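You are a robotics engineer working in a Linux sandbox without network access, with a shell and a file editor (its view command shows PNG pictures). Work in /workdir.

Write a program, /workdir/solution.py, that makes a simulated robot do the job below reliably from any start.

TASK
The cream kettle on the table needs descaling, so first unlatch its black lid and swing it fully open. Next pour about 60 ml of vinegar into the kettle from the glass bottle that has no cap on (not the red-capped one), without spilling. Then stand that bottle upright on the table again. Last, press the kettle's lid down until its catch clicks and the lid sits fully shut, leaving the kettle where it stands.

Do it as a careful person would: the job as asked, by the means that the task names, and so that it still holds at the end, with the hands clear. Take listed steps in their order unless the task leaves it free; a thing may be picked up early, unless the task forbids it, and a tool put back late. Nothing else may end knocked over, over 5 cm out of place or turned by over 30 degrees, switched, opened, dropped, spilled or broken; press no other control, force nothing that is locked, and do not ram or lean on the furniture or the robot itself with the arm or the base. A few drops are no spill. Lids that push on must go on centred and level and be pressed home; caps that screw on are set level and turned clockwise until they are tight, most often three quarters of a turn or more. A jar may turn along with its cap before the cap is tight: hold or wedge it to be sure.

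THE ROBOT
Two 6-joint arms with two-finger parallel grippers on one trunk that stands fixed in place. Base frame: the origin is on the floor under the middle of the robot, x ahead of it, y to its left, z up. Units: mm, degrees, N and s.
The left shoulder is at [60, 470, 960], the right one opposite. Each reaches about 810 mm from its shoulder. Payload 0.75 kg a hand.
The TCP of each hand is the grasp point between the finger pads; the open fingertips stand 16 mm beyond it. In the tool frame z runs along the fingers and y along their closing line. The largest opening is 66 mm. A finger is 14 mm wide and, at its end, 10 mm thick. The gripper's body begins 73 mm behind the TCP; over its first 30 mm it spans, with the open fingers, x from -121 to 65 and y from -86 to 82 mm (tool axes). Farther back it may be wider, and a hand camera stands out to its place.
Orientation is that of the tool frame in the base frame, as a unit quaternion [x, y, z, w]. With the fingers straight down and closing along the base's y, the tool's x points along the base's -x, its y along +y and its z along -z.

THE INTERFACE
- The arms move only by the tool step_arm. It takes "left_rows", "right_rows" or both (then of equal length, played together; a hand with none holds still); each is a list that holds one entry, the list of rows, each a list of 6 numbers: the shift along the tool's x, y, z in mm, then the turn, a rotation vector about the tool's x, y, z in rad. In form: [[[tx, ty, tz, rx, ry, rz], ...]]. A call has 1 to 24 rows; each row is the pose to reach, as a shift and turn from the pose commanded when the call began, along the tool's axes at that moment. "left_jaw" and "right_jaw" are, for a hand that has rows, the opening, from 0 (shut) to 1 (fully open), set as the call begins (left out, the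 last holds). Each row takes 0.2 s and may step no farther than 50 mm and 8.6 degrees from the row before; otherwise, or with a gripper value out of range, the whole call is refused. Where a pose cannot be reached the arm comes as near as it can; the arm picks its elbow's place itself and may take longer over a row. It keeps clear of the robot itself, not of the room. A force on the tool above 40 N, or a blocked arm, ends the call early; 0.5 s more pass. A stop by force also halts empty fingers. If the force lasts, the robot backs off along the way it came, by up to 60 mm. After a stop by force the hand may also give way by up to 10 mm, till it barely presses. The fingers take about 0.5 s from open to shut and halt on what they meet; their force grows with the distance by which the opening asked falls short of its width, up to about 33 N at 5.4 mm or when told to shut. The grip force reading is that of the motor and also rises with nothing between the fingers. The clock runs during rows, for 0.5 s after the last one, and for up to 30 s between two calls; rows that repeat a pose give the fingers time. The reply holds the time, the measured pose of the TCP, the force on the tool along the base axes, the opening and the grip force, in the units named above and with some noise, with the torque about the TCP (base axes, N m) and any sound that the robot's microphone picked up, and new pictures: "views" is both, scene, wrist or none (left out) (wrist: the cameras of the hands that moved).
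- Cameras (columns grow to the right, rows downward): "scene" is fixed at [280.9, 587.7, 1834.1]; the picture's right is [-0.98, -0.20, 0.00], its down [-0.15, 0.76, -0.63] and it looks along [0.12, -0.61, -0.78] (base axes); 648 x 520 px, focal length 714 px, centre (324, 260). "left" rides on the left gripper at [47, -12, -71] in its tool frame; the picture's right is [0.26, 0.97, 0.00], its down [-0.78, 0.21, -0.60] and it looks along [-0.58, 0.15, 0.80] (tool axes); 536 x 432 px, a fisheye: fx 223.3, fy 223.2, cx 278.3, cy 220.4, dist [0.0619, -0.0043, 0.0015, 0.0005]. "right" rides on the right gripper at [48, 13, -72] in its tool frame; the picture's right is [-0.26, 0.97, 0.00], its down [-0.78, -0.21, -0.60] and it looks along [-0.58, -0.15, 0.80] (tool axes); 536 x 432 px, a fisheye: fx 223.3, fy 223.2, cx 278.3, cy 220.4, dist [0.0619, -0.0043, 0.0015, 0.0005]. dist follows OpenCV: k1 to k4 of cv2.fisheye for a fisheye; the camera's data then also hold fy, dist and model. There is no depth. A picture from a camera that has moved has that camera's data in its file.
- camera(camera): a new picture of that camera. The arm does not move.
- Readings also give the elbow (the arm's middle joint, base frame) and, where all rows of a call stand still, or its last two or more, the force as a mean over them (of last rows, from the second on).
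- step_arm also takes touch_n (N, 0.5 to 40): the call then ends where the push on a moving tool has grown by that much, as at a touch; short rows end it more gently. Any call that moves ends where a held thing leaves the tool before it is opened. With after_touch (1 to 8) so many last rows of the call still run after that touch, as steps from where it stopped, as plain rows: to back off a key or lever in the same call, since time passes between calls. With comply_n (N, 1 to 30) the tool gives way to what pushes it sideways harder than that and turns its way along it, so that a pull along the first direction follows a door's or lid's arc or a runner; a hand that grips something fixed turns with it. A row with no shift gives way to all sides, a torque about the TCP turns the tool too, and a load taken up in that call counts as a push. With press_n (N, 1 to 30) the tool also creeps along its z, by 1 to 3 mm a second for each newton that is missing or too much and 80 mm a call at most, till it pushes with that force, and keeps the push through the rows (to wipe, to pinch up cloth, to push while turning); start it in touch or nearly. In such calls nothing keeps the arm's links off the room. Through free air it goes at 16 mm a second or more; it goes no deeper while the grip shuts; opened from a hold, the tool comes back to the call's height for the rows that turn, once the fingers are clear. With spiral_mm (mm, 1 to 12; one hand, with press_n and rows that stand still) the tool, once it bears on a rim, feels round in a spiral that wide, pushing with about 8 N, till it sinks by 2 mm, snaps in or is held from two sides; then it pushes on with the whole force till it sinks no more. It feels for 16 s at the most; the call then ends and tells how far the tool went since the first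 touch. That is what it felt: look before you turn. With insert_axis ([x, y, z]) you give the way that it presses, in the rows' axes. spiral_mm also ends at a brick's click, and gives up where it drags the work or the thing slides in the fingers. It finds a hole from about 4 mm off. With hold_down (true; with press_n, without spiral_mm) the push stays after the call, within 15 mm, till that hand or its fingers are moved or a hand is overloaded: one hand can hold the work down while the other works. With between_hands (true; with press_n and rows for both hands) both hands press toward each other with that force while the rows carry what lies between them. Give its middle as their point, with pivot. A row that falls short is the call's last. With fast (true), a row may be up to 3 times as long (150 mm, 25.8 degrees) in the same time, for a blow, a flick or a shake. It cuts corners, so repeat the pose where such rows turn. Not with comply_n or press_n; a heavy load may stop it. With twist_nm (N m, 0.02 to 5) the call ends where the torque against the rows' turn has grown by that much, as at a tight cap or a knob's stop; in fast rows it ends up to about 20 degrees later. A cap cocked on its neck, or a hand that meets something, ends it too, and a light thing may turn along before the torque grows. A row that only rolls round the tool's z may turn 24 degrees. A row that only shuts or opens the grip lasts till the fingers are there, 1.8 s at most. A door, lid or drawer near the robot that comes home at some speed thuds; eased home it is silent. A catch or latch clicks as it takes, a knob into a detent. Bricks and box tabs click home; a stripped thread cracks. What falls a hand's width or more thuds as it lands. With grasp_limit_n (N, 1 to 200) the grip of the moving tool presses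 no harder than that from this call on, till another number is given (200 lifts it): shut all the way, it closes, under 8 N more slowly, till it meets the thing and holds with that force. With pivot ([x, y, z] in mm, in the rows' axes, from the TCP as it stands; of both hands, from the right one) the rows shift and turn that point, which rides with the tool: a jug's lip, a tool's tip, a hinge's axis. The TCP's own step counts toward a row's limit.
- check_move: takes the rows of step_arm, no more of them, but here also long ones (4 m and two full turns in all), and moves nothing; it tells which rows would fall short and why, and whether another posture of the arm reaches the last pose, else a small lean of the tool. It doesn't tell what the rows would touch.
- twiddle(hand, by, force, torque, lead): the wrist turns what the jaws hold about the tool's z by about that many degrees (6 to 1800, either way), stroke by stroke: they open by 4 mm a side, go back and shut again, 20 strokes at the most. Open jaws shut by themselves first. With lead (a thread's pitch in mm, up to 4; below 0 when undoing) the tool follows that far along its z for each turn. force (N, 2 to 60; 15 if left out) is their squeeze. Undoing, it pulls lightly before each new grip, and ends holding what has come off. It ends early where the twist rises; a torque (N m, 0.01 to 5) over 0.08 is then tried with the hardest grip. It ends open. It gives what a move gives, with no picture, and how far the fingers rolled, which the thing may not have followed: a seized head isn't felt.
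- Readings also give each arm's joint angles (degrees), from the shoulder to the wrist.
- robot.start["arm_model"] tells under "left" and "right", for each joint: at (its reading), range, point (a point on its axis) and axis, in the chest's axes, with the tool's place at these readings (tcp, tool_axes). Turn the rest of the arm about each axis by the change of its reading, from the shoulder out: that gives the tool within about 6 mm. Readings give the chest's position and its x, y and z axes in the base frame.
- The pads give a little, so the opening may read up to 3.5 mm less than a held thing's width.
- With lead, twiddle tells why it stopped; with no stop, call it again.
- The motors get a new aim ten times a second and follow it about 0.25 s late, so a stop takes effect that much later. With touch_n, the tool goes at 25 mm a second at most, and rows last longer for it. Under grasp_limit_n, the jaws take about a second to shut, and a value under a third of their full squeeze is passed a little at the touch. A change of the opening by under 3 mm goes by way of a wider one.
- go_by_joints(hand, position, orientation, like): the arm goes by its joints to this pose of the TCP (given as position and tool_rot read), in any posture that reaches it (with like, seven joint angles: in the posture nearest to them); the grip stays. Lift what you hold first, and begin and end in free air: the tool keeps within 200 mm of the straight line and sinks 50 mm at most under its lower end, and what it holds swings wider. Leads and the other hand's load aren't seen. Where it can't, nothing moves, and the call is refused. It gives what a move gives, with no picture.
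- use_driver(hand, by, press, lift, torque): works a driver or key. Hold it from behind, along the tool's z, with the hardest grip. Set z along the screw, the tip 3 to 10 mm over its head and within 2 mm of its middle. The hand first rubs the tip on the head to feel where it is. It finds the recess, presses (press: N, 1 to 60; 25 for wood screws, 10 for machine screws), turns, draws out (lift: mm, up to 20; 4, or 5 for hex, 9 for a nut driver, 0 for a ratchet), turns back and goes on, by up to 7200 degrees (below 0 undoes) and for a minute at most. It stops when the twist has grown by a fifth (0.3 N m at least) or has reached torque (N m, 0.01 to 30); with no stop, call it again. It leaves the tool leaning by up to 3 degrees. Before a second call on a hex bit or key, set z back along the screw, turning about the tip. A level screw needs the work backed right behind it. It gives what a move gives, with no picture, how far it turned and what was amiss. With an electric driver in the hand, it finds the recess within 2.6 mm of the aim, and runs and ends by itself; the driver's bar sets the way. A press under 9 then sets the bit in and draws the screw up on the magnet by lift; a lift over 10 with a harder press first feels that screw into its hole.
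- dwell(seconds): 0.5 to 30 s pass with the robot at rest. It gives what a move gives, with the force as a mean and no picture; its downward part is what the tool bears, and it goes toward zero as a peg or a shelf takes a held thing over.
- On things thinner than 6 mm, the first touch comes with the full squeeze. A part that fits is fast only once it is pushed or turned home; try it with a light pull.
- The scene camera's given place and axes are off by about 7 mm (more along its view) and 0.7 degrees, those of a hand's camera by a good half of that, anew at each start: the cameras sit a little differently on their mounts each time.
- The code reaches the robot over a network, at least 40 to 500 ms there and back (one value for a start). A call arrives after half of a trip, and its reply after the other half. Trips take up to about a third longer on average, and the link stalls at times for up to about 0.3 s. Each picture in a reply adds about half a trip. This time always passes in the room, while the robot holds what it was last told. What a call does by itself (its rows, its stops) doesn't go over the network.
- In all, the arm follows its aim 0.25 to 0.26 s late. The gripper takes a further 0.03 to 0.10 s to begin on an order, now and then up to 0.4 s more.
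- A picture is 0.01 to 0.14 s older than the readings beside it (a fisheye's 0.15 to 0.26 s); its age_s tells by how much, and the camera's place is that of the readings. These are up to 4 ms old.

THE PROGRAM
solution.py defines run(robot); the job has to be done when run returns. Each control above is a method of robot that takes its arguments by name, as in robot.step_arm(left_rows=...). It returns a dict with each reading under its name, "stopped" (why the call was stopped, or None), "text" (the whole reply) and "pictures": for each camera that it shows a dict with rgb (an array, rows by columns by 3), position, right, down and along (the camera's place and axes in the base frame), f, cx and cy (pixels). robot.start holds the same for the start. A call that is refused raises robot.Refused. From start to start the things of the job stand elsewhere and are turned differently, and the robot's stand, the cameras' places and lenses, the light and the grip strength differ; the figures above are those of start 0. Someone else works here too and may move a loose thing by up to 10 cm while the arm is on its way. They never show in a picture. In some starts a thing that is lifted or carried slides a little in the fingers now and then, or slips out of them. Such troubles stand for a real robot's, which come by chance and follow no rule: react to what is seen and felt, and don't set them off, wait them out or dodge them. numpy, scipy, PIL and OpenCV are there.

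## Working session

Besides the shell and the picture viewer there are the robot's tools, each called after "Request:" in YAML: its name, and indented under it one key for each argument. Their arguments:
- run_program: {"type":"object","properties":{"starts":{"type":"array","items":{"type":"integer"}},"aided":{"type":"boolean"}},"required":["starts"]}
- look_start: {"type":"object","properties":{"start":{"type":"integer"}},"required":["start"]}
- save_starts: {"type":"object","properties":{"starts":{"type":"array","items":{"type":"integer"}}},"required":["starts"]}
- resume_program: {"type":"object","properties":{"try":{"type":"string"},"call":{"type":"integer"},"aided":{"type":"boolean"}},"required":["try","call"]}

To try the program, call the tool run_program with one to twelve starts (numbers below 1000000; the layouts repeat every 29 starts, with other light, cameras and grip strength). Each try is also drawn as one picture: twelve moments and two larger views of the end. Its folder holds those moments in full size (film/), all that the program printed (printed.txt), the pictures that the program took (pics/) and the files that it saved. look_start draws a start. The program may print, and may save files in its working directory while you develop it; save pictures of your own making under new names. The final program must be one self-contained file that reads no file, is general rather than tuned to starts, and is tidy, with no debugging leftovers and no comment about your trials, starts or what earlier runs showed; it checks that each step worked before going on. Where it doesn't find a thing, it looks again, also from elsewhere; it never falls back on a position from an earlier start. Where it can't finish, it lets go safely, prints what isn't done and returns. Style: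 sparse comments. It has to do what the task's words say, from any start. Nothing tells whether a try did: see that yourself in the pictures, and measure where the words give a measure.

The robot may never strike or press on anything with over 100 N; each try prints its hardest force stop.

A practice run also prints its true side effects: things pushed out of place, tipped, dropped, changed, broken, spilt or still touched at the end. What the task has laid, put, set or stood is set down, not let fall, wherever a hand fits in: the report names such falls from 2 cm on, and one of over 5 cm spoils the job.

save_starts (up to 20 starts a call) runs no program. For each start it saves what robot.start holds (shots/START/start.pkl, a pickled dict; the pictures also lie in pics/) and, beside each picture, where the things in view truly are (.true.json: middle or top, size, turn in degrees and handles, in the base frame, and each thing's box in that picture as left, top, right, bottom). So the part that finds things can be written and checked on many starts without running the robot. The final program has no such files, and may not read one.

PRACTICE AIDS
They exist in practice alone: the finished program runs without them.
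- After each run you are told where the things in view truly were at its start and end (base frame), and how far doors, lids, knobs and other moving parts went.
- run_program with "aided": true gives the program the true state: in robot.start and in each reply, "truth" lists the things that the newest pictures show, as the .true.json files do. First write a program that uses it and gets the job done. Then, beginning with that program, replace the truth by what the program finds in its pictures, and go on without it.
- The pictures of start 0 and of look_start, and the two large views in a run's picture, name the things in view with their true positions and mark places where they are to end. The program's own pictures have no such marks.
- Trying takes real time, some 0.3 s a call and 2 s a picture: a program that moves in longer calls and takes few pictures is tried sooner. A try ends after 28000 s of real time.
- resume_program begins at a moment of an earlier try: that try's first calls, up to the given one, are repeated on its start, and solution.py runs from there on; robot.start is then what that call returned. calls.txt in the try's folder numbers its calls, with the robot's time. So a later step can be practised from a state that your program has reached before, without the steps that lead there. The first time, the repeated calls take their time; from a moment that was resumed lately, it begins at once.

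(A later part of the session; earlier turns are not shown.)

```bash
cd /workdir; cat src/c_shapes.py src/d_find.py
```

```text
# ---- The things, each in its own frame with the origin on the table ----

TABLE = 820.0
HINGE, KNOB, OPEN = np.array([58.0, 0, 199.0]), np.array([-14.5, 0, 220.5]), 82.0


def lid_frame(deg):
    return pose(p=HINGE) @ pose(turn(Y, deg)) @ pose(p=-HINGE)


def facing(E, eye):
    return np.sum(norm(E[:, :2]) * norm(eye - E[:, :3])[:, :2], 1)


class Kettle:
    """x points to the handle; the setting is the lid's angle."""
    name, contrast = 'kettle', 0.2
    wall = np.array([[16, 78.1], [30, 77.8], [60, 74.5], [100, 70.1], [140, 65.9], [170, 61.7], [190, 58.6]])
    dome = np.array([[199.3, 56.2], [204.5, 45], [207.6, 30], [208.8, 15]])
    handle = np.insert([[66, 179.4], [100.3, 177.4], [111, 175], [117.8, 169.2], [120.5, 160.1], [126, 77.4],
                        [124.7, 62.2], [118.4, 51.2], [107.1, 44.6], [84, 37.1]], 1, 0, axis=1)
    knob = np.array([-13.8, 0, 0])

    @classmethod
    def marks(cls, eye):
        """The black foot and the water gauge."""
        band, t, out = circle(78.4, 15.5, 44)
        z = np.linspace(39.3, 137.2, 7)
        r = np.interp(z, *cls.wall.T) + 0.5
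        gauge = []
        for s, end in ((-1, 33.3), (1, 143.2)):
            P = np.column_stack([np.sqrt(r * r - 12.2 ** 2), 0 * z + s * 12.2, z])
            gauge += [edges(P, norm(np.gradient(P, axis=0)), s * Y),
                      edges(*circle(np.interp(end, *cls.wall.T) + 0.5, end, 2, -5, 5)[:2], UP * s)]
        E = np.vstack([edges(band, t, UP - 0.3 * out), edges(circle(77.4, 0, 44)[0], t, 0.3 * out - UP),
                       moved(pose(turn(UP, -102.4)), np.vstack(gauge))])
        E[:, WEIGHT] *= facing(E, eye) > -0.05 - 0.1 * (E[:, 2] > 5)
        return E

    @classmethod
    def body(cls, eye, deg):
        sides = flanks(cls.wall, 14, eye, kind=ANY)
        sides[:, WEIGHT] *= (sides[:, 2] < 150) | (sides[:, 0] > -40)
        a = np.linspace(-180, 180, 181)
        r = np.interp(np.abs(a), [0, 3, 6, 12, 18, 26, 34, 42, 55], [80.1, 79, 76.2, 70, 64.9, 59.9, 58.1, 57.4, 58.9])
        rim = np.column_stack([-r * np.cos(np.radians(a)), r * np.sin(np.radians(a)), 189.8 + 0.187 * (r - 58.9)])
        lip = edges(*spaced(rim, 48), kind=ANY, weight=0.6)
        lip[:, WEIGHT] *= lip[:, 0] < (50 if deg > 10 else -36)
        return np.vstack([sides, tube(*spaced(cls.handle, 24), 11.1, eye), lip])

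    @classmethod
    def lid(cls, eye):
        """The plate and the knob, in the lid's frame."""
        top = flanks(cls.dome, 8, eye)
        top[:, WEIGHT] *= top[:, 0] > -39.9
        plate = np.vstack([tube(*circle(56.2, 196.5, 36, -135.2, 135.2)[:2], 2.8, eye), top,
                           tube(*spaced([[-39.9, -39.6, 196.5], [-39.9, 39.6, 196.5]], 9), 2.8, eye)])
        head = np.vstack([tube(*circle(7.2, 220.1, 14)[:2], 4.5, eye - cls.knob, kind=ANY),
                          flanks([[212, 5.2], [217, 5.2]], 2, eye - cls.knob)])
        return plate, moved(pose(p=cls.knob), head)

    @classmethod
    def outline(cls, eye, deg):
        L, marks = lid_frame(deg), cls.marks(eye)
        plate, head = cls.lid(apply(inv(L), eye))
        lid = np.vstack([plate, head])
        lid[:, 9:12] = np.cross(Y, lid[:, :3] - HINGE) * math.pi / 180
        E, heads = np.vstack([marks, cls.body(eye, deg), moved(L, lid)]), slice(-len(head), None)

        # Along each line of sight: drop the edges that are hidden, or black on black.
        start = E[:, :3] + 1.5 * norm(E[:, 6:9])
        start[:len(marks)] = marks[:, :3] + 2 * norm(marks[:, :3] * [1, 1, 0])
        t = np.r_[np.arange(-120, -10, 5), np.arange(-10, 10, 2), np.arange(10, 160, 5)]
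        Q = start[:, None] + t[:, None] * norm(eye - start)[:, None]
        cream = to_revolved(Q, np.vstack([[0, 76.4], cls.wall, [193, 57]])) < -0.5
        cream &= (Q[..., 2] < 150) | (np.hypot(Q[..., 0], Q[..., 1]) > 53)
        P = apply(inv(L), Q)
        black = (to_revolved(P, np.vstack([[193.7, 56.2], [196.5, 59], cls.dome])) < 0) & (P[..., 0] > -42.7)
        black |= to_polyline(Q, np.vstack([[55, 0, 180], cls.handle[1:-1], [72, 0, 38]])) < 10.1
        black |= to_polyline(Q, [HINGE - 15 * Y, HINGE + 15 * Y]) < 5
        cap = np.hypot(np.maximum(np.hypot(P[..., 0] - cls.knob[0], P[..., 1]) - 7.2, 0), P[..., 2] - 220.1) < 4.5
        behind = (black | cap)[:, t < 0] & (np.cumsum(cream[:, t < 0][:, ::-1], 1)[:, ::-1] == 0)
        behind[:len(marks)], behind[heads] = False, cap[heads, t < 0]
        E[heads, WEIGHT] *= np.where(black[heads].any(1), 0.5, 1)
        E[:, WEIGHT] *= ~(cream | black | cap)[:, t >= 0].any(1) & ~behind.any(1)
        return E


class Bottle:
    """The setting is the height of the vinegar; below zero, the vinegar is left out."""
    name, contrast, bore = 'bottle', 0.07, 26.9
    wall = [[4, 28.2], [103.6, 28.2], [120, 23.9], [135, 18.2], [150, 13.4], [160, 13.2]]

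    @classmethod
    def outline(cls, eye, level):
        sides = [flanks(cls.wall, 22, eye, kind=ANY, weight=0.7),
                 flanks([[168, 13.1], [181, 13.1]], 2, eye, kind=ANY, weight=0.7)]
        lip = edges(*circle(13.1, 183, 16)[:2], kind=DARK if eye[2] > 230 else ANY)
        ring = edges(*circle(15.4, 166.8, 20)[:2], kind=LIGHT if eye[2] > 230 else ANY, weight=1.5)
        foot = edges(*circle(27.3, 1.3, 24)[:2], kind=ANY, weight=0.7)
        surface = edges(*circle(cls.bore, level, 32))
        surface[:, 9:12] = UP
        ring[:, WEIGHT] *= facing(ring, eye) > -0.3
        foot[:, WEIGHT] *= facing(foot, eye) > 0
        surface[:, WEIGHT] *= level > 0 and norm(eye - UP * level)[2] > 0.15
        return np.vstack(sides + [lip, ring, foot, surface])


# ---- The hands ----

MOUNT = {side: pose(Rotation.from_matrix([[0.256 * k, -0.7758, -0.5769], [0.9667, 0.2054 * k, 0.1526 * k],
                                          [0, -0.5967, 0.8025]]).as_matrix(), [48.2, -12.7 * k, -72.5])
         for side, k in (('left', 1), ('right', -1))}


def on_finger(s, opening, x, z, out=0.0):
    return [x, s * (opening / 2 + out + 0.085 * (16 - z)), z]


class Fingers:
    """The fingers' edges as the hand's own camera sees them; the setting is the opening."""
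    contrast = 0.6

    @staticmethod
    def outline(eye, opening):
        parts = []
        for s in (-1, 1):
            pieces = [((-1.6, 16.1), (-22.9, -48), [-1, -s / 2, 0], 16), ((8.8, 16.1), (-1.6, 16.1), [0, -0.3 * s, 1], 3)]
            if s * eye[1] < 0:
                pieces += [((8.8, 16.1), (22.2, -30), [1, 0, 0.3], 12), ((4, -56), (16, -56), UP, 4)]
            else:
                pieces += [((8.8, 16.1), (22.2, -30, 5), [1, s / 2, 0.5], 12)]
            parts += [edges(*spaced([on_finger(s, opening, *a), on_finger(s, opening, *b)], n), bright)
                      for a, b, bright, n in pieces]
        return np.vstack(parts)


def hand_view(pic, tool, mount, opening):
    """A hand camera's picture, less what the fingers and the lens's border hide."""
    view = View(pic, tool, mount)
    free = cv2.circle(np.zeros_like(view.usable), tuple(int(c) for c in view.c), 262, 1, -1)
    shape = [(8.8, 16, 2), (22, -30, 8), (27, -40, 16), (30, -50, 22), (24, -72, 24), (-22, -72, 0), (-23, -48, 0), (-1.6, 16, 0)]
    for s in (-1, 1):
        for deep in (0, 1):
            corners = [on_finger(s, opening, x, z, out * deep) for x, z, out in shape + shape[:1]]
            uv = view.pixels(apply(inv(mount), spaced(corners, 150)[0]))
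            cv2.fillPoly(free, [uv.round().astype(np.int32)], 0)
    view.usable &= cv2.erode(free, np.ones((9, 9), np.uint8))
    return view


def fit_mount(side, pic, opening):
    """Where the camera truly sits on the hand, from the fingers in its picture."""
    fit = Fit(View(pic, MOUNT[side]), Fingers, np.eye(4), opening, [3, 2, 5, 0.35, 0.35, 0.35, 0, 0, 0, 0])
    return inv(fit.search(tries=2000).held)


# ---- Finding the things anywhere on the table ----

REGION = np.array([[200.0, -540.0], [740.0, 450.0]])
SCENE_ERROR, HAND_ERROR = [5, 5, 9, 0.5, 0.5, 0.5], [8, 8, 8, 3, 3, 3]
LEAST, LIKELY, SURE = 0.15, 0.25, 0.33
FULL = 82.0


def merit(fit):
    return fit.merit if fit else -1.0


def body_error(view):
    return SCENE_ERROR if view.dist is None else HAND_ERROR


def find_kettle(view, lid=0.0, region=REGION):
    fits = []
    for p, _ in scan(view, Kettle, lid, *region, TABLE, 7.5, 4, 3):
        turns = [(scan(view, Kettle, lid, p - 45, p + 44, TABLE, 4.5, 3, 1, yaw), yaw) for yaw in range(0, 360, 15)]
        for _, place, yaw in sorted([(-best[0][1], tuple(best[0][0]), yaw) for best, yaw in turns if best])[:2]:
            fits.append(Fit(view, Kettle, pose(turn(UP, yaw), place), lid, body_error(view) + [15, 15, 10, 0]).refine())
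    best = max(fits, key=merit, default=None)
    return best and Fit(view, Kettle, best.place, lid, body_error(view) + [4, 4, 6, 0]).search()


def capped(fit):
    top = np.vstack([circle(r, z, 6)[0] for r in (4, 10) for z in (172, 180)])
    uv = fit.view.pixels(apply(fit.in_camera(fit.x), top))
    rgb = sample(fit.view.smooth, uv[None])[0][fit.view.shows(uv)]
    return np.sum(rgb[:, 0] > 1.5 * rgb[:, 1:].max(1) + 10) > 5


def find_bottle(view, level=FULL, region=REGION):
    fits = [Fit(view, Bottle, pose(p=p), level, body_error(view) + [8, 8, 0, 3]).refine((4, 3, 3, 2, 2))
            for p, _ in scan(view, Bottle, level, *region, TABLE, 3, 2, 8)]
    return max((fit for fit in fits if not capped(fit)), key=merit, default=None)


def vinegar_level(fit):
    """The height of the vinegar, from the rim of its blue-tinted surface; None where that is unclear."""
    view, T, levels = fit.view, fit.in_camera(fit.x), np.arange(25, 100, 0.5)
    rgb, near = cv2.GaussianBlur(view.rgb, (0, 0), 0.8) + 12, bearing(inv(T)[:3, 3])
    arcs = [circle(Bottle.bore, 0, 15, a - 45, a + 45)[0] + levels[:, None, None] * UP for a in (near, near + 180)]
    blue = np.array([sample(np.log(rgb[..., 1:].mean(2) / rgb[..., 0]), view.pixels(apply(T, arc))) for arc in arcs])
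    top = np.percentile(blue, 95)
    label = np.median(blue[0, (levels > 42) & (levels < 78)], 0) < top - 0.15
    front, back = np.clip(blue, top - 0.09, top)
    steps = ((front[10:] - front[:-10]) * ~label + back[:-10] - back[10:]).mean(1)
    peak = np.abs(np.arange(len(steps)) - steps.argmax()) < 14
    trace('level steps', steps.max().round(3), steps[~peak].max().round(3), label.mean().round(2))
    if steps.max() > max(0.035, 1.5 * steps[~peak].max()):
        return np.average(levels[5:-5], weights=np.maximum(steps - 0.6 * steps.max(), 0) * peak)
```

```bash
cd /workdir; cat src/e_arm.py src/f_world.py
```

```text
# ---- Driving an arm ----

class Trouble(Exception):
    pass


class Overload(Trouble):
    pass


class Astray(Trouble):
    pass


class Arm:
    """Moves so that the readings, not the commands, follow a path: it allows for sag and joint friction."""

    def __init__(self, robot, side):
        self.robot, self.side, self.heard = robot, side, ''
        self.read(robot.start)
        self.aim, self.home = self.at.copy(), self.q.copy()
        self.trim, self.drag = np.zeros(6), np.zeros(6)
        pic = robot.start['pictures'][side]
        self.given = inv(self.at) @ View(pic).body
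        self.lens = hand_view(pic, self.at, fit_mount(side, pic, self.opening), self.opening)

    def read(self, reply):
        side = self.side
        self.at = pose(Rotation.from_quat(reply[side + '_tool_rot']).as_matrix(), reply[side + '_position'])
        q = np.delete(reply[side + '_joint angles'], 2) * SIGNS[side]
        self.q = nearest(postures(side, self.at, -3) + [q + 0.5], q)
        self.opening = reply[side + '_opening']
        self.heard += reply['text']
        trace(setattr(self, 'force', np.array(reply[side + '_wrist_force'])), quiet=True)

    def send(self, aims, opening=None, **options):
        rows = []
        for T in aims:
            rows += line(rows[-1] if rows else self.aim, T, 48, 8.3)[:-1] + [T]
        if opening is not None:
            options[self.side + '_jaw'] = min(opening / 66, 1.0)
        for i in range(0, len(rows), 24):
            steps = [inv(self.aim) @ T for T in rows[i:i + 24]]
            options[self.side + '_rows'] = [[[float(v) for v in (*D[:3, 3], *rotvec(D[:3, :3]))] for D in steps]]
            try:
                reply = self.robot.step_arm(**options)
            except self.robot.Refused as refusal:
                raise Trouble(refusal)
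            self.read(reply)
            self.aim, why = rows[i:i + 24][-1], reply['stopped']
            if why or 'out of reach' in reply['text']:
                trace('STOPPED', why, self.q.round(), [l for l in reply['text'].split('\n') if 'reach' in l])
                self.aim = self.at.copy()
                kind = Astray if not why else Overload if 'force' in why else Trouble
                raise kind(why or 'the %s arm fell short' % self.side)

    def aims_along(self, qs, pace):
        """The more the arm is stretched, the more its friction reads as force, and the shorter its steps."""
        aims, last = [], self.q
        before = nearest(postures(self.side, self.aim, -3) + [self.q + 3], self.q)
        for q in qs:
            self.drag, last = np.clip(self.drag + (q - last) / 0.3, -1, 1), q
            out = np.linalg.norm((forward(self.side, q)[2] - SHOULDER[self.side])[:2])
            friction, sag = np.array([0.05, 0.0021 * out, 0.35, 0.1, 0.25, 0.1]), 0.004 * (out - 150)
            ahead = np.clip(q + self.trim + friction * self.drag - [0, sag, 0, 0, 0, 0], LOW + 0.5, HIGH - 0.5)
            count = 1 + int(np.abs(ahead - before)[1:3].max() / (pace * np.interp(q[2], [52, 80], [1.7, 7])))
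            aims += [forward(self.side, step)[0] for step in np.linspace(before, ahead, count + 1)[1:]]
            before = ahead
        return aims + aims[-1:]

    def run(self, qs, learn=0.5, **options):
        """Follow a path of joint angles; after a stop by force, go on more slowly."""
        for pace in (1.0, 0.5, 0.25):
            try:
                self.send(self.aims_along(qs, pace), **options)
                break
            except Overload:
                if pace < 0.3:
                    raise
                qs = qs[np.abs(qs - self.q).max(1).argmin():]
                qs = np.vstack([timed([self.q, qs[0]], 0.4), qs])
        self.trim = np.clip(self.trim + learn * np.clip(qs[-1] - self.q, -1.5, 1.5), -4, 4)
        trace('run', self.side, len(qs), 'at', self.at[:3, 3].round(1), 'err', (self.at - forward(self.side, qs[-1])[0])[:3, 3].round(1), 'q', self.q.round(), 'trim', self.trim.round(1), 'F', self.force, 'open', self.opening)

    def glide(self, path, **options):
        qs = follow(self.side, path, self.q)
        if qs is None:
            raise Trouble('the %s arm cannot follow its path' % self.side)
        self.run(qs, **options)

    def move(self, T, mm=22.0, within=None):
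        self.glide(line(self.at, T, mm, 5))
        for _ in range(4 if within else 0):
            if gap(self.at, T)[0] > within:
                self.glide([T])

    def grip(self, opening, force=200):
        self.send([self.aim] * (5 if opening else 8), opening, grasp_limit_n=force)

    def look(self):
        reply = self.robot.camera(camera=self.side)
        pic, self.heard = reply['pictures'][self.side], self.heard + reply['text']
        return hand_view(pic, View(pic).body @ inv(self.given), self.lens.mount, self.opening)


# ---- Keeping clear ----

def block(lo, hi, step=20):
    axes = [np.linspace(a, b, math.ceil((b - a) / step) + 1) for a, b in zip(lo, hi)]
    P = np.stack(np.meshgrid(*axes, indexing='ij'), -1).reshape(-1, 3)
    return P[((P == lo) | (P == hi)).sum(1) > 1]


def balls(points, radius=0.0):
    return np.column_stack([points, np.broadcast_to(radius, len(points))])


def carried(T, S):
    return balls(apply(T, S[:, :3]), S[:, 3])


def finger_balls(opening):
    return balls([[3 + k * (5.2 + 0.3 * (16 - max(z, -40))), s * (opening / 2 + out * (6 + 0.3 * (16 - z))), z]
                  for z in (16, 4, -10, -25, -40, -60) for k in (-1, 1) for s in (-1, 1) for out in (0, 1)])


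PALM = balls(np.vstack([block((-30, -86, -103), (30, 86, -73)), block((30, -30, -100), (65, 30, -64)),
                        block((-121, -22, -125), (-75, 22, -76)), block((-75, -14, -135), (-30, 14, -100))]))
OPEN_FINGERS = finger_balls(66)
POT = np.array([[0, 79], [30, 79], [190, 60], [196, 60.0]])
DOME = np.array([[194, 59], [199, 58], [204.5, 45], [207.6, 30], [209, 15.0]])
GLASS = np.array([[0, 29], [105, 29], [150, 14], [183, 16.0]])
GLASS_BALLS = balls(np.outer([15, 45, 75, 100, 125, 150, 171], UP), [31, 31, 31, 30, 25, 16, 17])


def to_plate(P):
    return np.maximum(to_revolved(P, DOME), -43 - P[:, 0])


def limbs(side, q):
    """The tool's pose, and balls round the upper arm, the forearm and the wrist."""
    T, elbow, wrist = forward(side, q)
    chain = [np.linspace(SHOULDER[side], elbow, 6)[1:], np.linspace(elbow, wrist, 8)[1:],
             apply(T, [[0, 0, -165], [0, 0, -130]])]
    return T, balls(np.vstack(chain), 42.0)


def bare_arm(side, q):
    T, links = limbs(side, q)
    return np.vstack([links, carried(T, PALM[::3]), carried(T, OPEN_FINGERS[::3])])


def between(S, others):
    return (cdist(S[:, :3], others[:, :3]) - S[:, 3:] - others[:, 3]).min()


def to_pot(P):
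    handle = to_polyline(P, [[55, 0, 180], [108, 0, 177], [121, 0, 160], [126, 0, 65], [107, 0, 45], [75, 0, 37]]) - 13
    spout = to_polyline(P, [[-45, -25, 186], [-73, 0, 188], [-45, 25, 186]]) - 9
    switch = to_polyline(P, [[35, -66, 22], [56, -106, 22]]) - 18
    return np.min([to_revolved(P, POT), handle, spout, switch], 0)


class Thing:
    """place is where it stands; seen is where the readings of the arm that last looked put it."""

    def __init__(self, shape, setting):
        self.shape, self.setting = shape, setting
        self.place = self.seen = shift(2000, 0, TABLE)


class World:
    def __init__(self, lenses):
        self.kettle, self.bottle = Thing(Kettle, 0.0), Thing(Bottle, FULL)
        self.lenses, self.holder, self.load = lenses, None, None

    def room(self, S, lid=None, ignore=''):
        """The least distance from these balls to the table, the clutter at its back and the things."""
        P, far = S[:, :3], max(self.kettle.place[0, 3], self.bottle.place[0, 3]) + 130
        d = [P[:, 2] - TABLE - 15 * (P[:, 0] < 220), np.maximum(far - P[:, 0], P[:, 2] - TABLE - 130), P[:, 0] + 100]
        if not self.holder and ignore != 'bottle':
            d.append(to_revolved(apply(inv(self.bottle.place), P), GLASS))
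        d, P = np.min(d, 0), apply(inv(self.kettle.place), P)
        near = np.linalg.norm(P - [20, 0, 160], axis=1) < 260
        if near.any():
            on_lid = apply(inv(lid_frame(self.kettle.setting if lid is None else lid)), P[near])
            lid_parts = [to_plate(on_lid), np.linalg.norm(on_lid - KNOB, axis=1) - 12] if ignore != 'lid' else []
            d[near] = np.min([d[near], to_pot(P[near])] + lid_parts, 0)
        return (d - S[:, 3]).min()

    def whole_arm(self, side, q):
        load = [carried(forward(side, q)[0] @ self.load, GLASS_BALLS + [0, 0, 0, 10])] if self.holder == side else []
        return np.vstack([bare_arm(side, q)] + load)

    def arm_room(self, side, q, others=None, lid=None, fingers=True):
        """The room round an arm and its load."""
        T, links = limbs(side, q)
        palm = carried(T, PALM)
        S = [links, palm] + [carried(T, OPEN_FINGERS)] * fingers
        if self.holder == side:
            S.append(carried(T @ self.load, GLASS_BALLS))
        S, own = np.vstack(S), between(palm, links[:11]) + 15
        return min(self.room(S, lid), own if own < 15 else 200, 200 if others is None else between(S, others) - 15)
```

```bash
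cd /workdir; cat src/g_plan.py
```

```text
# ---- Planning ----

REACH, SWING = 598.0, 85.0
KNOB_OPENING, KNOB_GRIP, GRIP_HEIGHT = 48.0, 12.0, 85.0


def leaned(side, T, reach=REACH):
    """The pose, turned about the fingertips as far as it takes to bring the wrist within reach."""
    tip, length = apply(T, [0, 0, 9]), HAND + 9
    way = SHOULDER[side] - tip
    allowed = (way @ way + length ** 2 - reach ** 2) / (2 * np.linalg.norm(way) * length)
    over = math.degrees(math.acos(np.clip(-T[:3, 2] @ norm(way), -1, 1)) - math.acos(np.clip(allowed, -1, 1)))
    return T if over <= 0 else pose(p=tip) @ pose(turn(np.cross(way, T[:3, 2]), over)) @ pose(p=-tip) @ T


def tracks(side, path):
    """The ways in which an arm can follow a path, each with a cost for coming near its limits."""
    for q in postures(side, path[0], 2):
        qs = follow(side, path, q, 2, 45)
        if qs is not None:
            spare, bend = min((qs - LOW).min(), (HIGH - qs).min()), np.abs(qs[:, 4]).min()
            yield qs, max(0, 12 - spare) * 1.5 + max(0, 20 - bend) + np.abs(np.diff(qs, axis=0)).max() / 10


def cheapest(options, judge, enough=12):
    """Options come with a least cost; judge yields (further cost, plan) pairs. Returns (cost, plan) or None."""
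    best, found = None, 0
    for cost, option in sorted(options, key=lambda o: o[0]):
        if best and (cost >= best[0] or found >= enough):
            break
        for more, plan in judge(option):
            found += 1
            if not best or cost + more < best[0]:
                best = cost + more, plan
    return best


def route(world, side, q0, q1, others, wanted=45.0):
    """Corners of a free way between two postures. A held bottle stays about upright."""
    ends = [(forward(side, q)[0], world.arm_room(side, q, others) - 3) for q in (q0, q1)]

    def free(corners, wanted):
        qs = timed(corners)
        for i in np.argsort(np.abs(np.arange(len(qs)) - len(qs) / 2) % 4, kind='stable'):
            T = forward(side, qs[i])[0]
            if world.holder == side and (T @ world.load)[2, 2] < min(0.8, (ends[0][0] @ world.load)[2, 2] - 0.03):
                return False
            if world.arm_room(side, qs[i], others) < min([wanted] + [room + 0.2 * gap(T, E)[0] for E, room in ends]):
                return False
        return True

    def raised(q, mm):
        near = postures(side, leaned(side, shift(0, 0, mm) @ forward(side, q)[0], 580))
        return [nearest(near, q)] if near else []

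    rng = np.random.default_rng(0)
    ways = [[q0, q1]] + [[q0] + raised(q0, a) + raised(q1, b) + [q1] for a in (0, 50, 100, 170) for b in (0, 50, 100, 170)]
    for _ in range(250):
        scatter = rng.uniform(0.3, 1.3) * np.array([18, 18, 22, 35, 30, 35])
        vias = [q0 + u * (q1 - q0) + rng.normal(size=6) * scatter - [0, 8, 0, 0, 0, 0]
                for u in np.sort(rng.uniform(size=rng.integers(1, 3)))]
        ways.append([q0] + [np.clip(q, LOW + [8, 8, 25, 8, 8, 8], HIGH - 8) for q in vias] + [q1])
    ways = sorted((way for way in ways if all(abs(q[4]) > 10 for q in way[1:-1])), key=lambda way: len(timed(way)))
    for share in (1.0, 0.6):
        for corners in ways:
            if free(corners, wanted * share):
                return corners
    raise Trouble('no free way for the %s arm' % side)


def knob_grasp(azimuth, dip, roll):
    return pose(tool_axes(azimuth, dip, roll), KNOB) @ shift(-3, 0, -9)


def at_knob(side, K, grasp, lid, back=0.0, reach=REACH):
    return leaned(side, leaned(side, K @ lid_frame(lid) @ grasp, reach) @ shift(0, 0, -back), reach)


def plan_lid(world, start, avoid, choices=None):
    """Which arm takes the knob, and how: (cost, (side, (azimuth, dip, roll), posture 80 mm short of it))."""
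    K, end = world.kettle.place, SWING if start < 40 else 0.0
    stages = [(start, 80), (start, 35)] + [(a, 0) for a in np.linspace(start, end, 8)] + [(end, 35), (end, 70)]
    fingers = finger_balls(26)
    options = []
    for side, how in choices or [(side, (azimuth, dip, roll)) for side in SHOULDER for azimuth in range(0, 360, 10)
                                 for dip in (15, 20, 25, 30, 40, 50, 60, 70, 80, 90) for roll in (0, 180)]:
        G = knob_grasp(*how)
        lean = max(gap(K @ lid_frame(a) @ G, at_knob(side, K, G, a, 0, REACH - 12))[1] for a in (0, SWING / 2, SWING))
        if lean < 28:
            options.append((lean + max(0, 40 - how[1]) * 0.2 + 6 * (how[1] < 50 and how[2] == 0), (side, how)))

    def judge(option):
        side, G = option[0], knob_grasp(*option[1])
        path = [at_knob(side, K, G, lid, back, REACH - 12) for lid, back in stages]
        tried = sum(np.linalg.norm(path[0][:3, 3] - place) < 30 for place in avoid)
        for qs, cost in tracks(side, path):
            room = over_lid = 200
            for (lid, _), T, q in zip(stages, path, qs):
                room = min(room, world.arm_room(side, q, lid=lid, fingers=False),
                           world.room(carried(T, OPEN_FINGERS), lid, 'lid'))
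                over_lid = min(over_lid, to_plate(apply(inv(K @ lid_frame(lid)) @ T, fingers[:, :3])).min())
                if room < 7 or over_lid < -3:
                    break
            else:
                yield cost + max(0, 20 - room) + 2 * max(0, 3 - over_lid) + 12 * tried, (*option, qs[0])

    return cheapest(options, judge, 60)


def at_bottle(B, azimuth, back=0.0):
    return B @ pose(tool_axes(azimuth - bearing(B[:3, 0]), 10), [0, 0, GRIP_HEIGHT]) @ shift(-3, 0, 4 - back)


def plan_pick(world, side):
    """(cost, (azimuth, posture 100 mm short of the bottle))."""
    B = world.bottle.place
    ahead = bearing(B[:3, 3] - SHOULDER[side])

    def judge(azimuth):
        path = [shift(0, 0, up) @ at_bottle(B, azimuth, back) for up, back in ((0, 100), (0, 65), (0, 30), (0, 0), (40, 0), (80, 0))]
        if all(leaned(side, T, REACH - 15) is T for T in path):
            for qs, cost in tracks(side, path):
                arms = [np.vstack([links, carried(T, PALM), carried(T, OPEN_FINGERS)]) for T, links in (limbs(side, q) for q in qs)]
                room = min(world.room(S, ignore='bottle') for S in arms)
                if room > 8:
                    yield cost + max(0, 30 - room) + abs(qs[3, 3]) / 20, (azimuth, qs[0])

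    return cheapest([(abs(off) / 10, ahead + off) for off in range(-80, 81, 10)], judge, 40)


def pouring(K, load, how, tilt):
    """The tool's pose for a tilt of the bottle. It lies on that side of the kettle, at that height, spun so far."""
    side, spin, height = how
    own = load @ pose(turn(UP, bearing(inv(load)[:3, 2]) - spin))
    away = max(0.0, 1 - tilt / 70)
    middle = heading(side) * (20 + 183 - GRIP_HEIGHT + 35 * away) + UP * (height + 20 * away)
    return K @ pose(turn(UP, side) @ turn(Y, -tilt), middle) @ shift(0, 0, -GRIP_HEIGHT) @ inv(own)


def plan_pour(world, side, like):
    """(cost, (how, postures from upright to tipped)); low pours from a level hand and a bent arm cost least."""
    K, load, tilts = world.kettle.place, world.load, (0, 15, 30, 45, 60, 75, 92)
    hand = np.vstack([PALM, OPEN_FINGERS, carried(load, GLASS_BALLS), balls([[0, 0, -130], [0, 0, -165], [0, 0, -200]], 42)])
    options = [(0.3 * (height - 240) + 0.3 * abs(abs(spin) - 90), (at, spin, height)) for at in range(0, 360, 10)
               for spin in (-120, -105, -90, -75, 75, 90, 105, 120) for height in range(240, 361, 10)]

    def judge(how):
        last = pouring(K, load, how, tilts[-1])
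        if leaned(side, last, REACH - 15) is not last or world.room(carried(last, hand)) < 16:
            return
        path = [pouring(K, load, how, tilt) for tilt in tilts]
        if all(leaned(side, T, REACH - 15) is T for T in path):
            for qs, cost in tracks(side, path):
                room = min(min(world.arm_room(side, q) for q in qs), min(world.room(carried(T, hand)) for T in path))
                if room >= 16:
                    strain = max(0, 62 - qs[:, 2].min()) + np.abs(qs[0] - like).sum() / 150
                    yield cost + 0.8 * max(0, 24 - room) + strain, (how, qs)

    return cheapest(options, judge, 80)


def plan_view(world, side, sights, frame, others, distance, elevation, azimuths, avoid, like=np.zeros(6)):
    """A posture from which a hand has a free line to the sights, and has them and the frame in its picture.
    The azimuths, from the sights to the camera, come with their costs; avoid lists hand places that saw badly."""
    frame, lens = np.vstack([sights, frame]), world.lenses[side]
    target = (frame.min(0) + frame.max(0)) / 2
    between_fingers = turn(X, -7 * np.sign(lens.mount[1, 3]))

    def judge(option):
        azimuth, rise, aside, roll = option
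        R = tool_axes(azimuth + 180, rise, roll)
        eye = target - distance * R[:, 2]
        T = pose(R @ between_fingers @ turn(Y, aside), eye) @ shift(*-lens.mount[:3, 3])
        cut = 1 - lens.shows(lens.pixels(apply(inv(T @ lens.mount), frame))).mean()
        for q in postures(side, T, 6) if cut < 0.3 and leaned(side, T) is T else []:
            room = world.arm_room(side, q, others)
            if room > 35:
                rays = np.linspace(sights, eye, 16)[2:-2].transpose(1, 0, 2)
                hidden = np.mean([min(world.room(balls(ray)), between(balls(ray), others) - 10) < 0 for ray in rays])
                strain = np.abs(q - like)[3::2].sum() / 60 + 0.5 * max(0, 15 - abs(q[4]))
                tried = sum(np.linalg.norm(T[:3, 3] - place) < 80 for place in avoid)
                yield 40 * (hidden + cut) + 0.3 * max(0, 55 - room) + strain + 12 * tried, q

    return cheapest([(cost + 0.3 * abs(off) + abs(aside - 9) / 8, (azimuth, elevation + off, aside, roll))
                     for cost, azimuth in azimuths for off in (-14, -7, 0, 7, 14) for aside in (1, 9, 17)
                     for roll in (0, 90, 180, -90)], judge, 60)


def bottle_frame(B):
    """Points round a bottle, with room for its being elsewhere than read."""
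    return apply(B, np.vstack([circle(50, -20, 6)[0], circle(55, 105, 6)[0], circle(40, 200, 6)[0]]))


def plan_overlook(world, side, azimuth, q, others, avoid):
    """A posture from which the hand that is to take the bottle looks down on it."""
    B = world.bottle.place
    return plan_view(world, side, apply(B, [[0, 0, 185]]), bottle_frame(B), others, 250, 46,
                     [(abs(off) / 15, azimuth + 180 + off) for off in range(-60, 61, 15)], avoid, q)


def plan_watch(world, side, watcher, how, qs, avoid):
    """A posture from which the other hand sees the bottle and the kettle together all through a pour."""
    K = world.kettle.place
    upright, tipped = (pouring(K, world.load, how, tilt) @ world.load for tilt in (0, 77))
    sights = np.vstack([apply(tipped, np.outer([20, 110, 140, 165, 183], UP)), apply(K, [[0, 0, 215]])])
    frame = np.vstack([bottle_frame(upright)[6::2], bottle_frame(tipped)[6:],
                       apply(K, circle(60, 190, 6)[0]), apply(K @ lid_frame(OPEN), [KNOB, [-40, 0, 197]])])
    return plan_view(world, watcher, sights, frame, np.vstack([bare_arm(side, q) for q in qs[::2]]), 310, 28,
                     [(8 * abs(heading(azimuth) @ tipped[:3, 2]), azimuth) for azimuth in range(0, 360, 15)], avoid)


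def plan_gauge(world, side, watcher, avoid):
    """(cost, (posture that holds the bottle up, posture from which the other hand looks at the vinegar))."""
    sign = 1 if side == 'right' else -1

    def judge(option):
        place, azimuth = option
        B = pose(turn(UP, azimuth - bearing(inv(world.load)[:3, 2])), place)
        T = B @ inv(world.load)
        for q in postures(side, T, 6) if leaned(side, T) is T else []:
            if world.arm_room(side, q) > 35 and abs(q[4]) > 12 and abs(q[3]) < 100:
                view = plan_view(world, watcher, apply(B, circle(12, 62, 4)[0]), bottle_frame(B), bare_arm(side, q),
                                 220, 35, [(abs(off - 15) / 6, azimuth + sign * off) for off in range(0, 61, 15)], avoid)
                if view:
                    yield view[0], (q, view[1])

    return cheapest([(abs(x - 400) / 40 + abs(y - 150) / 30 + abs(z - 160) / 40, (np.array([x, -sign * y, TABLE + z]), sign * azimuth))
                     for x in (260, 330, 400, 470) for y in (90, 150, 210, 270) for z in (110, 160, 210, 260)
                     for azimuth in (35, 55, 75)], judge, 6)
```

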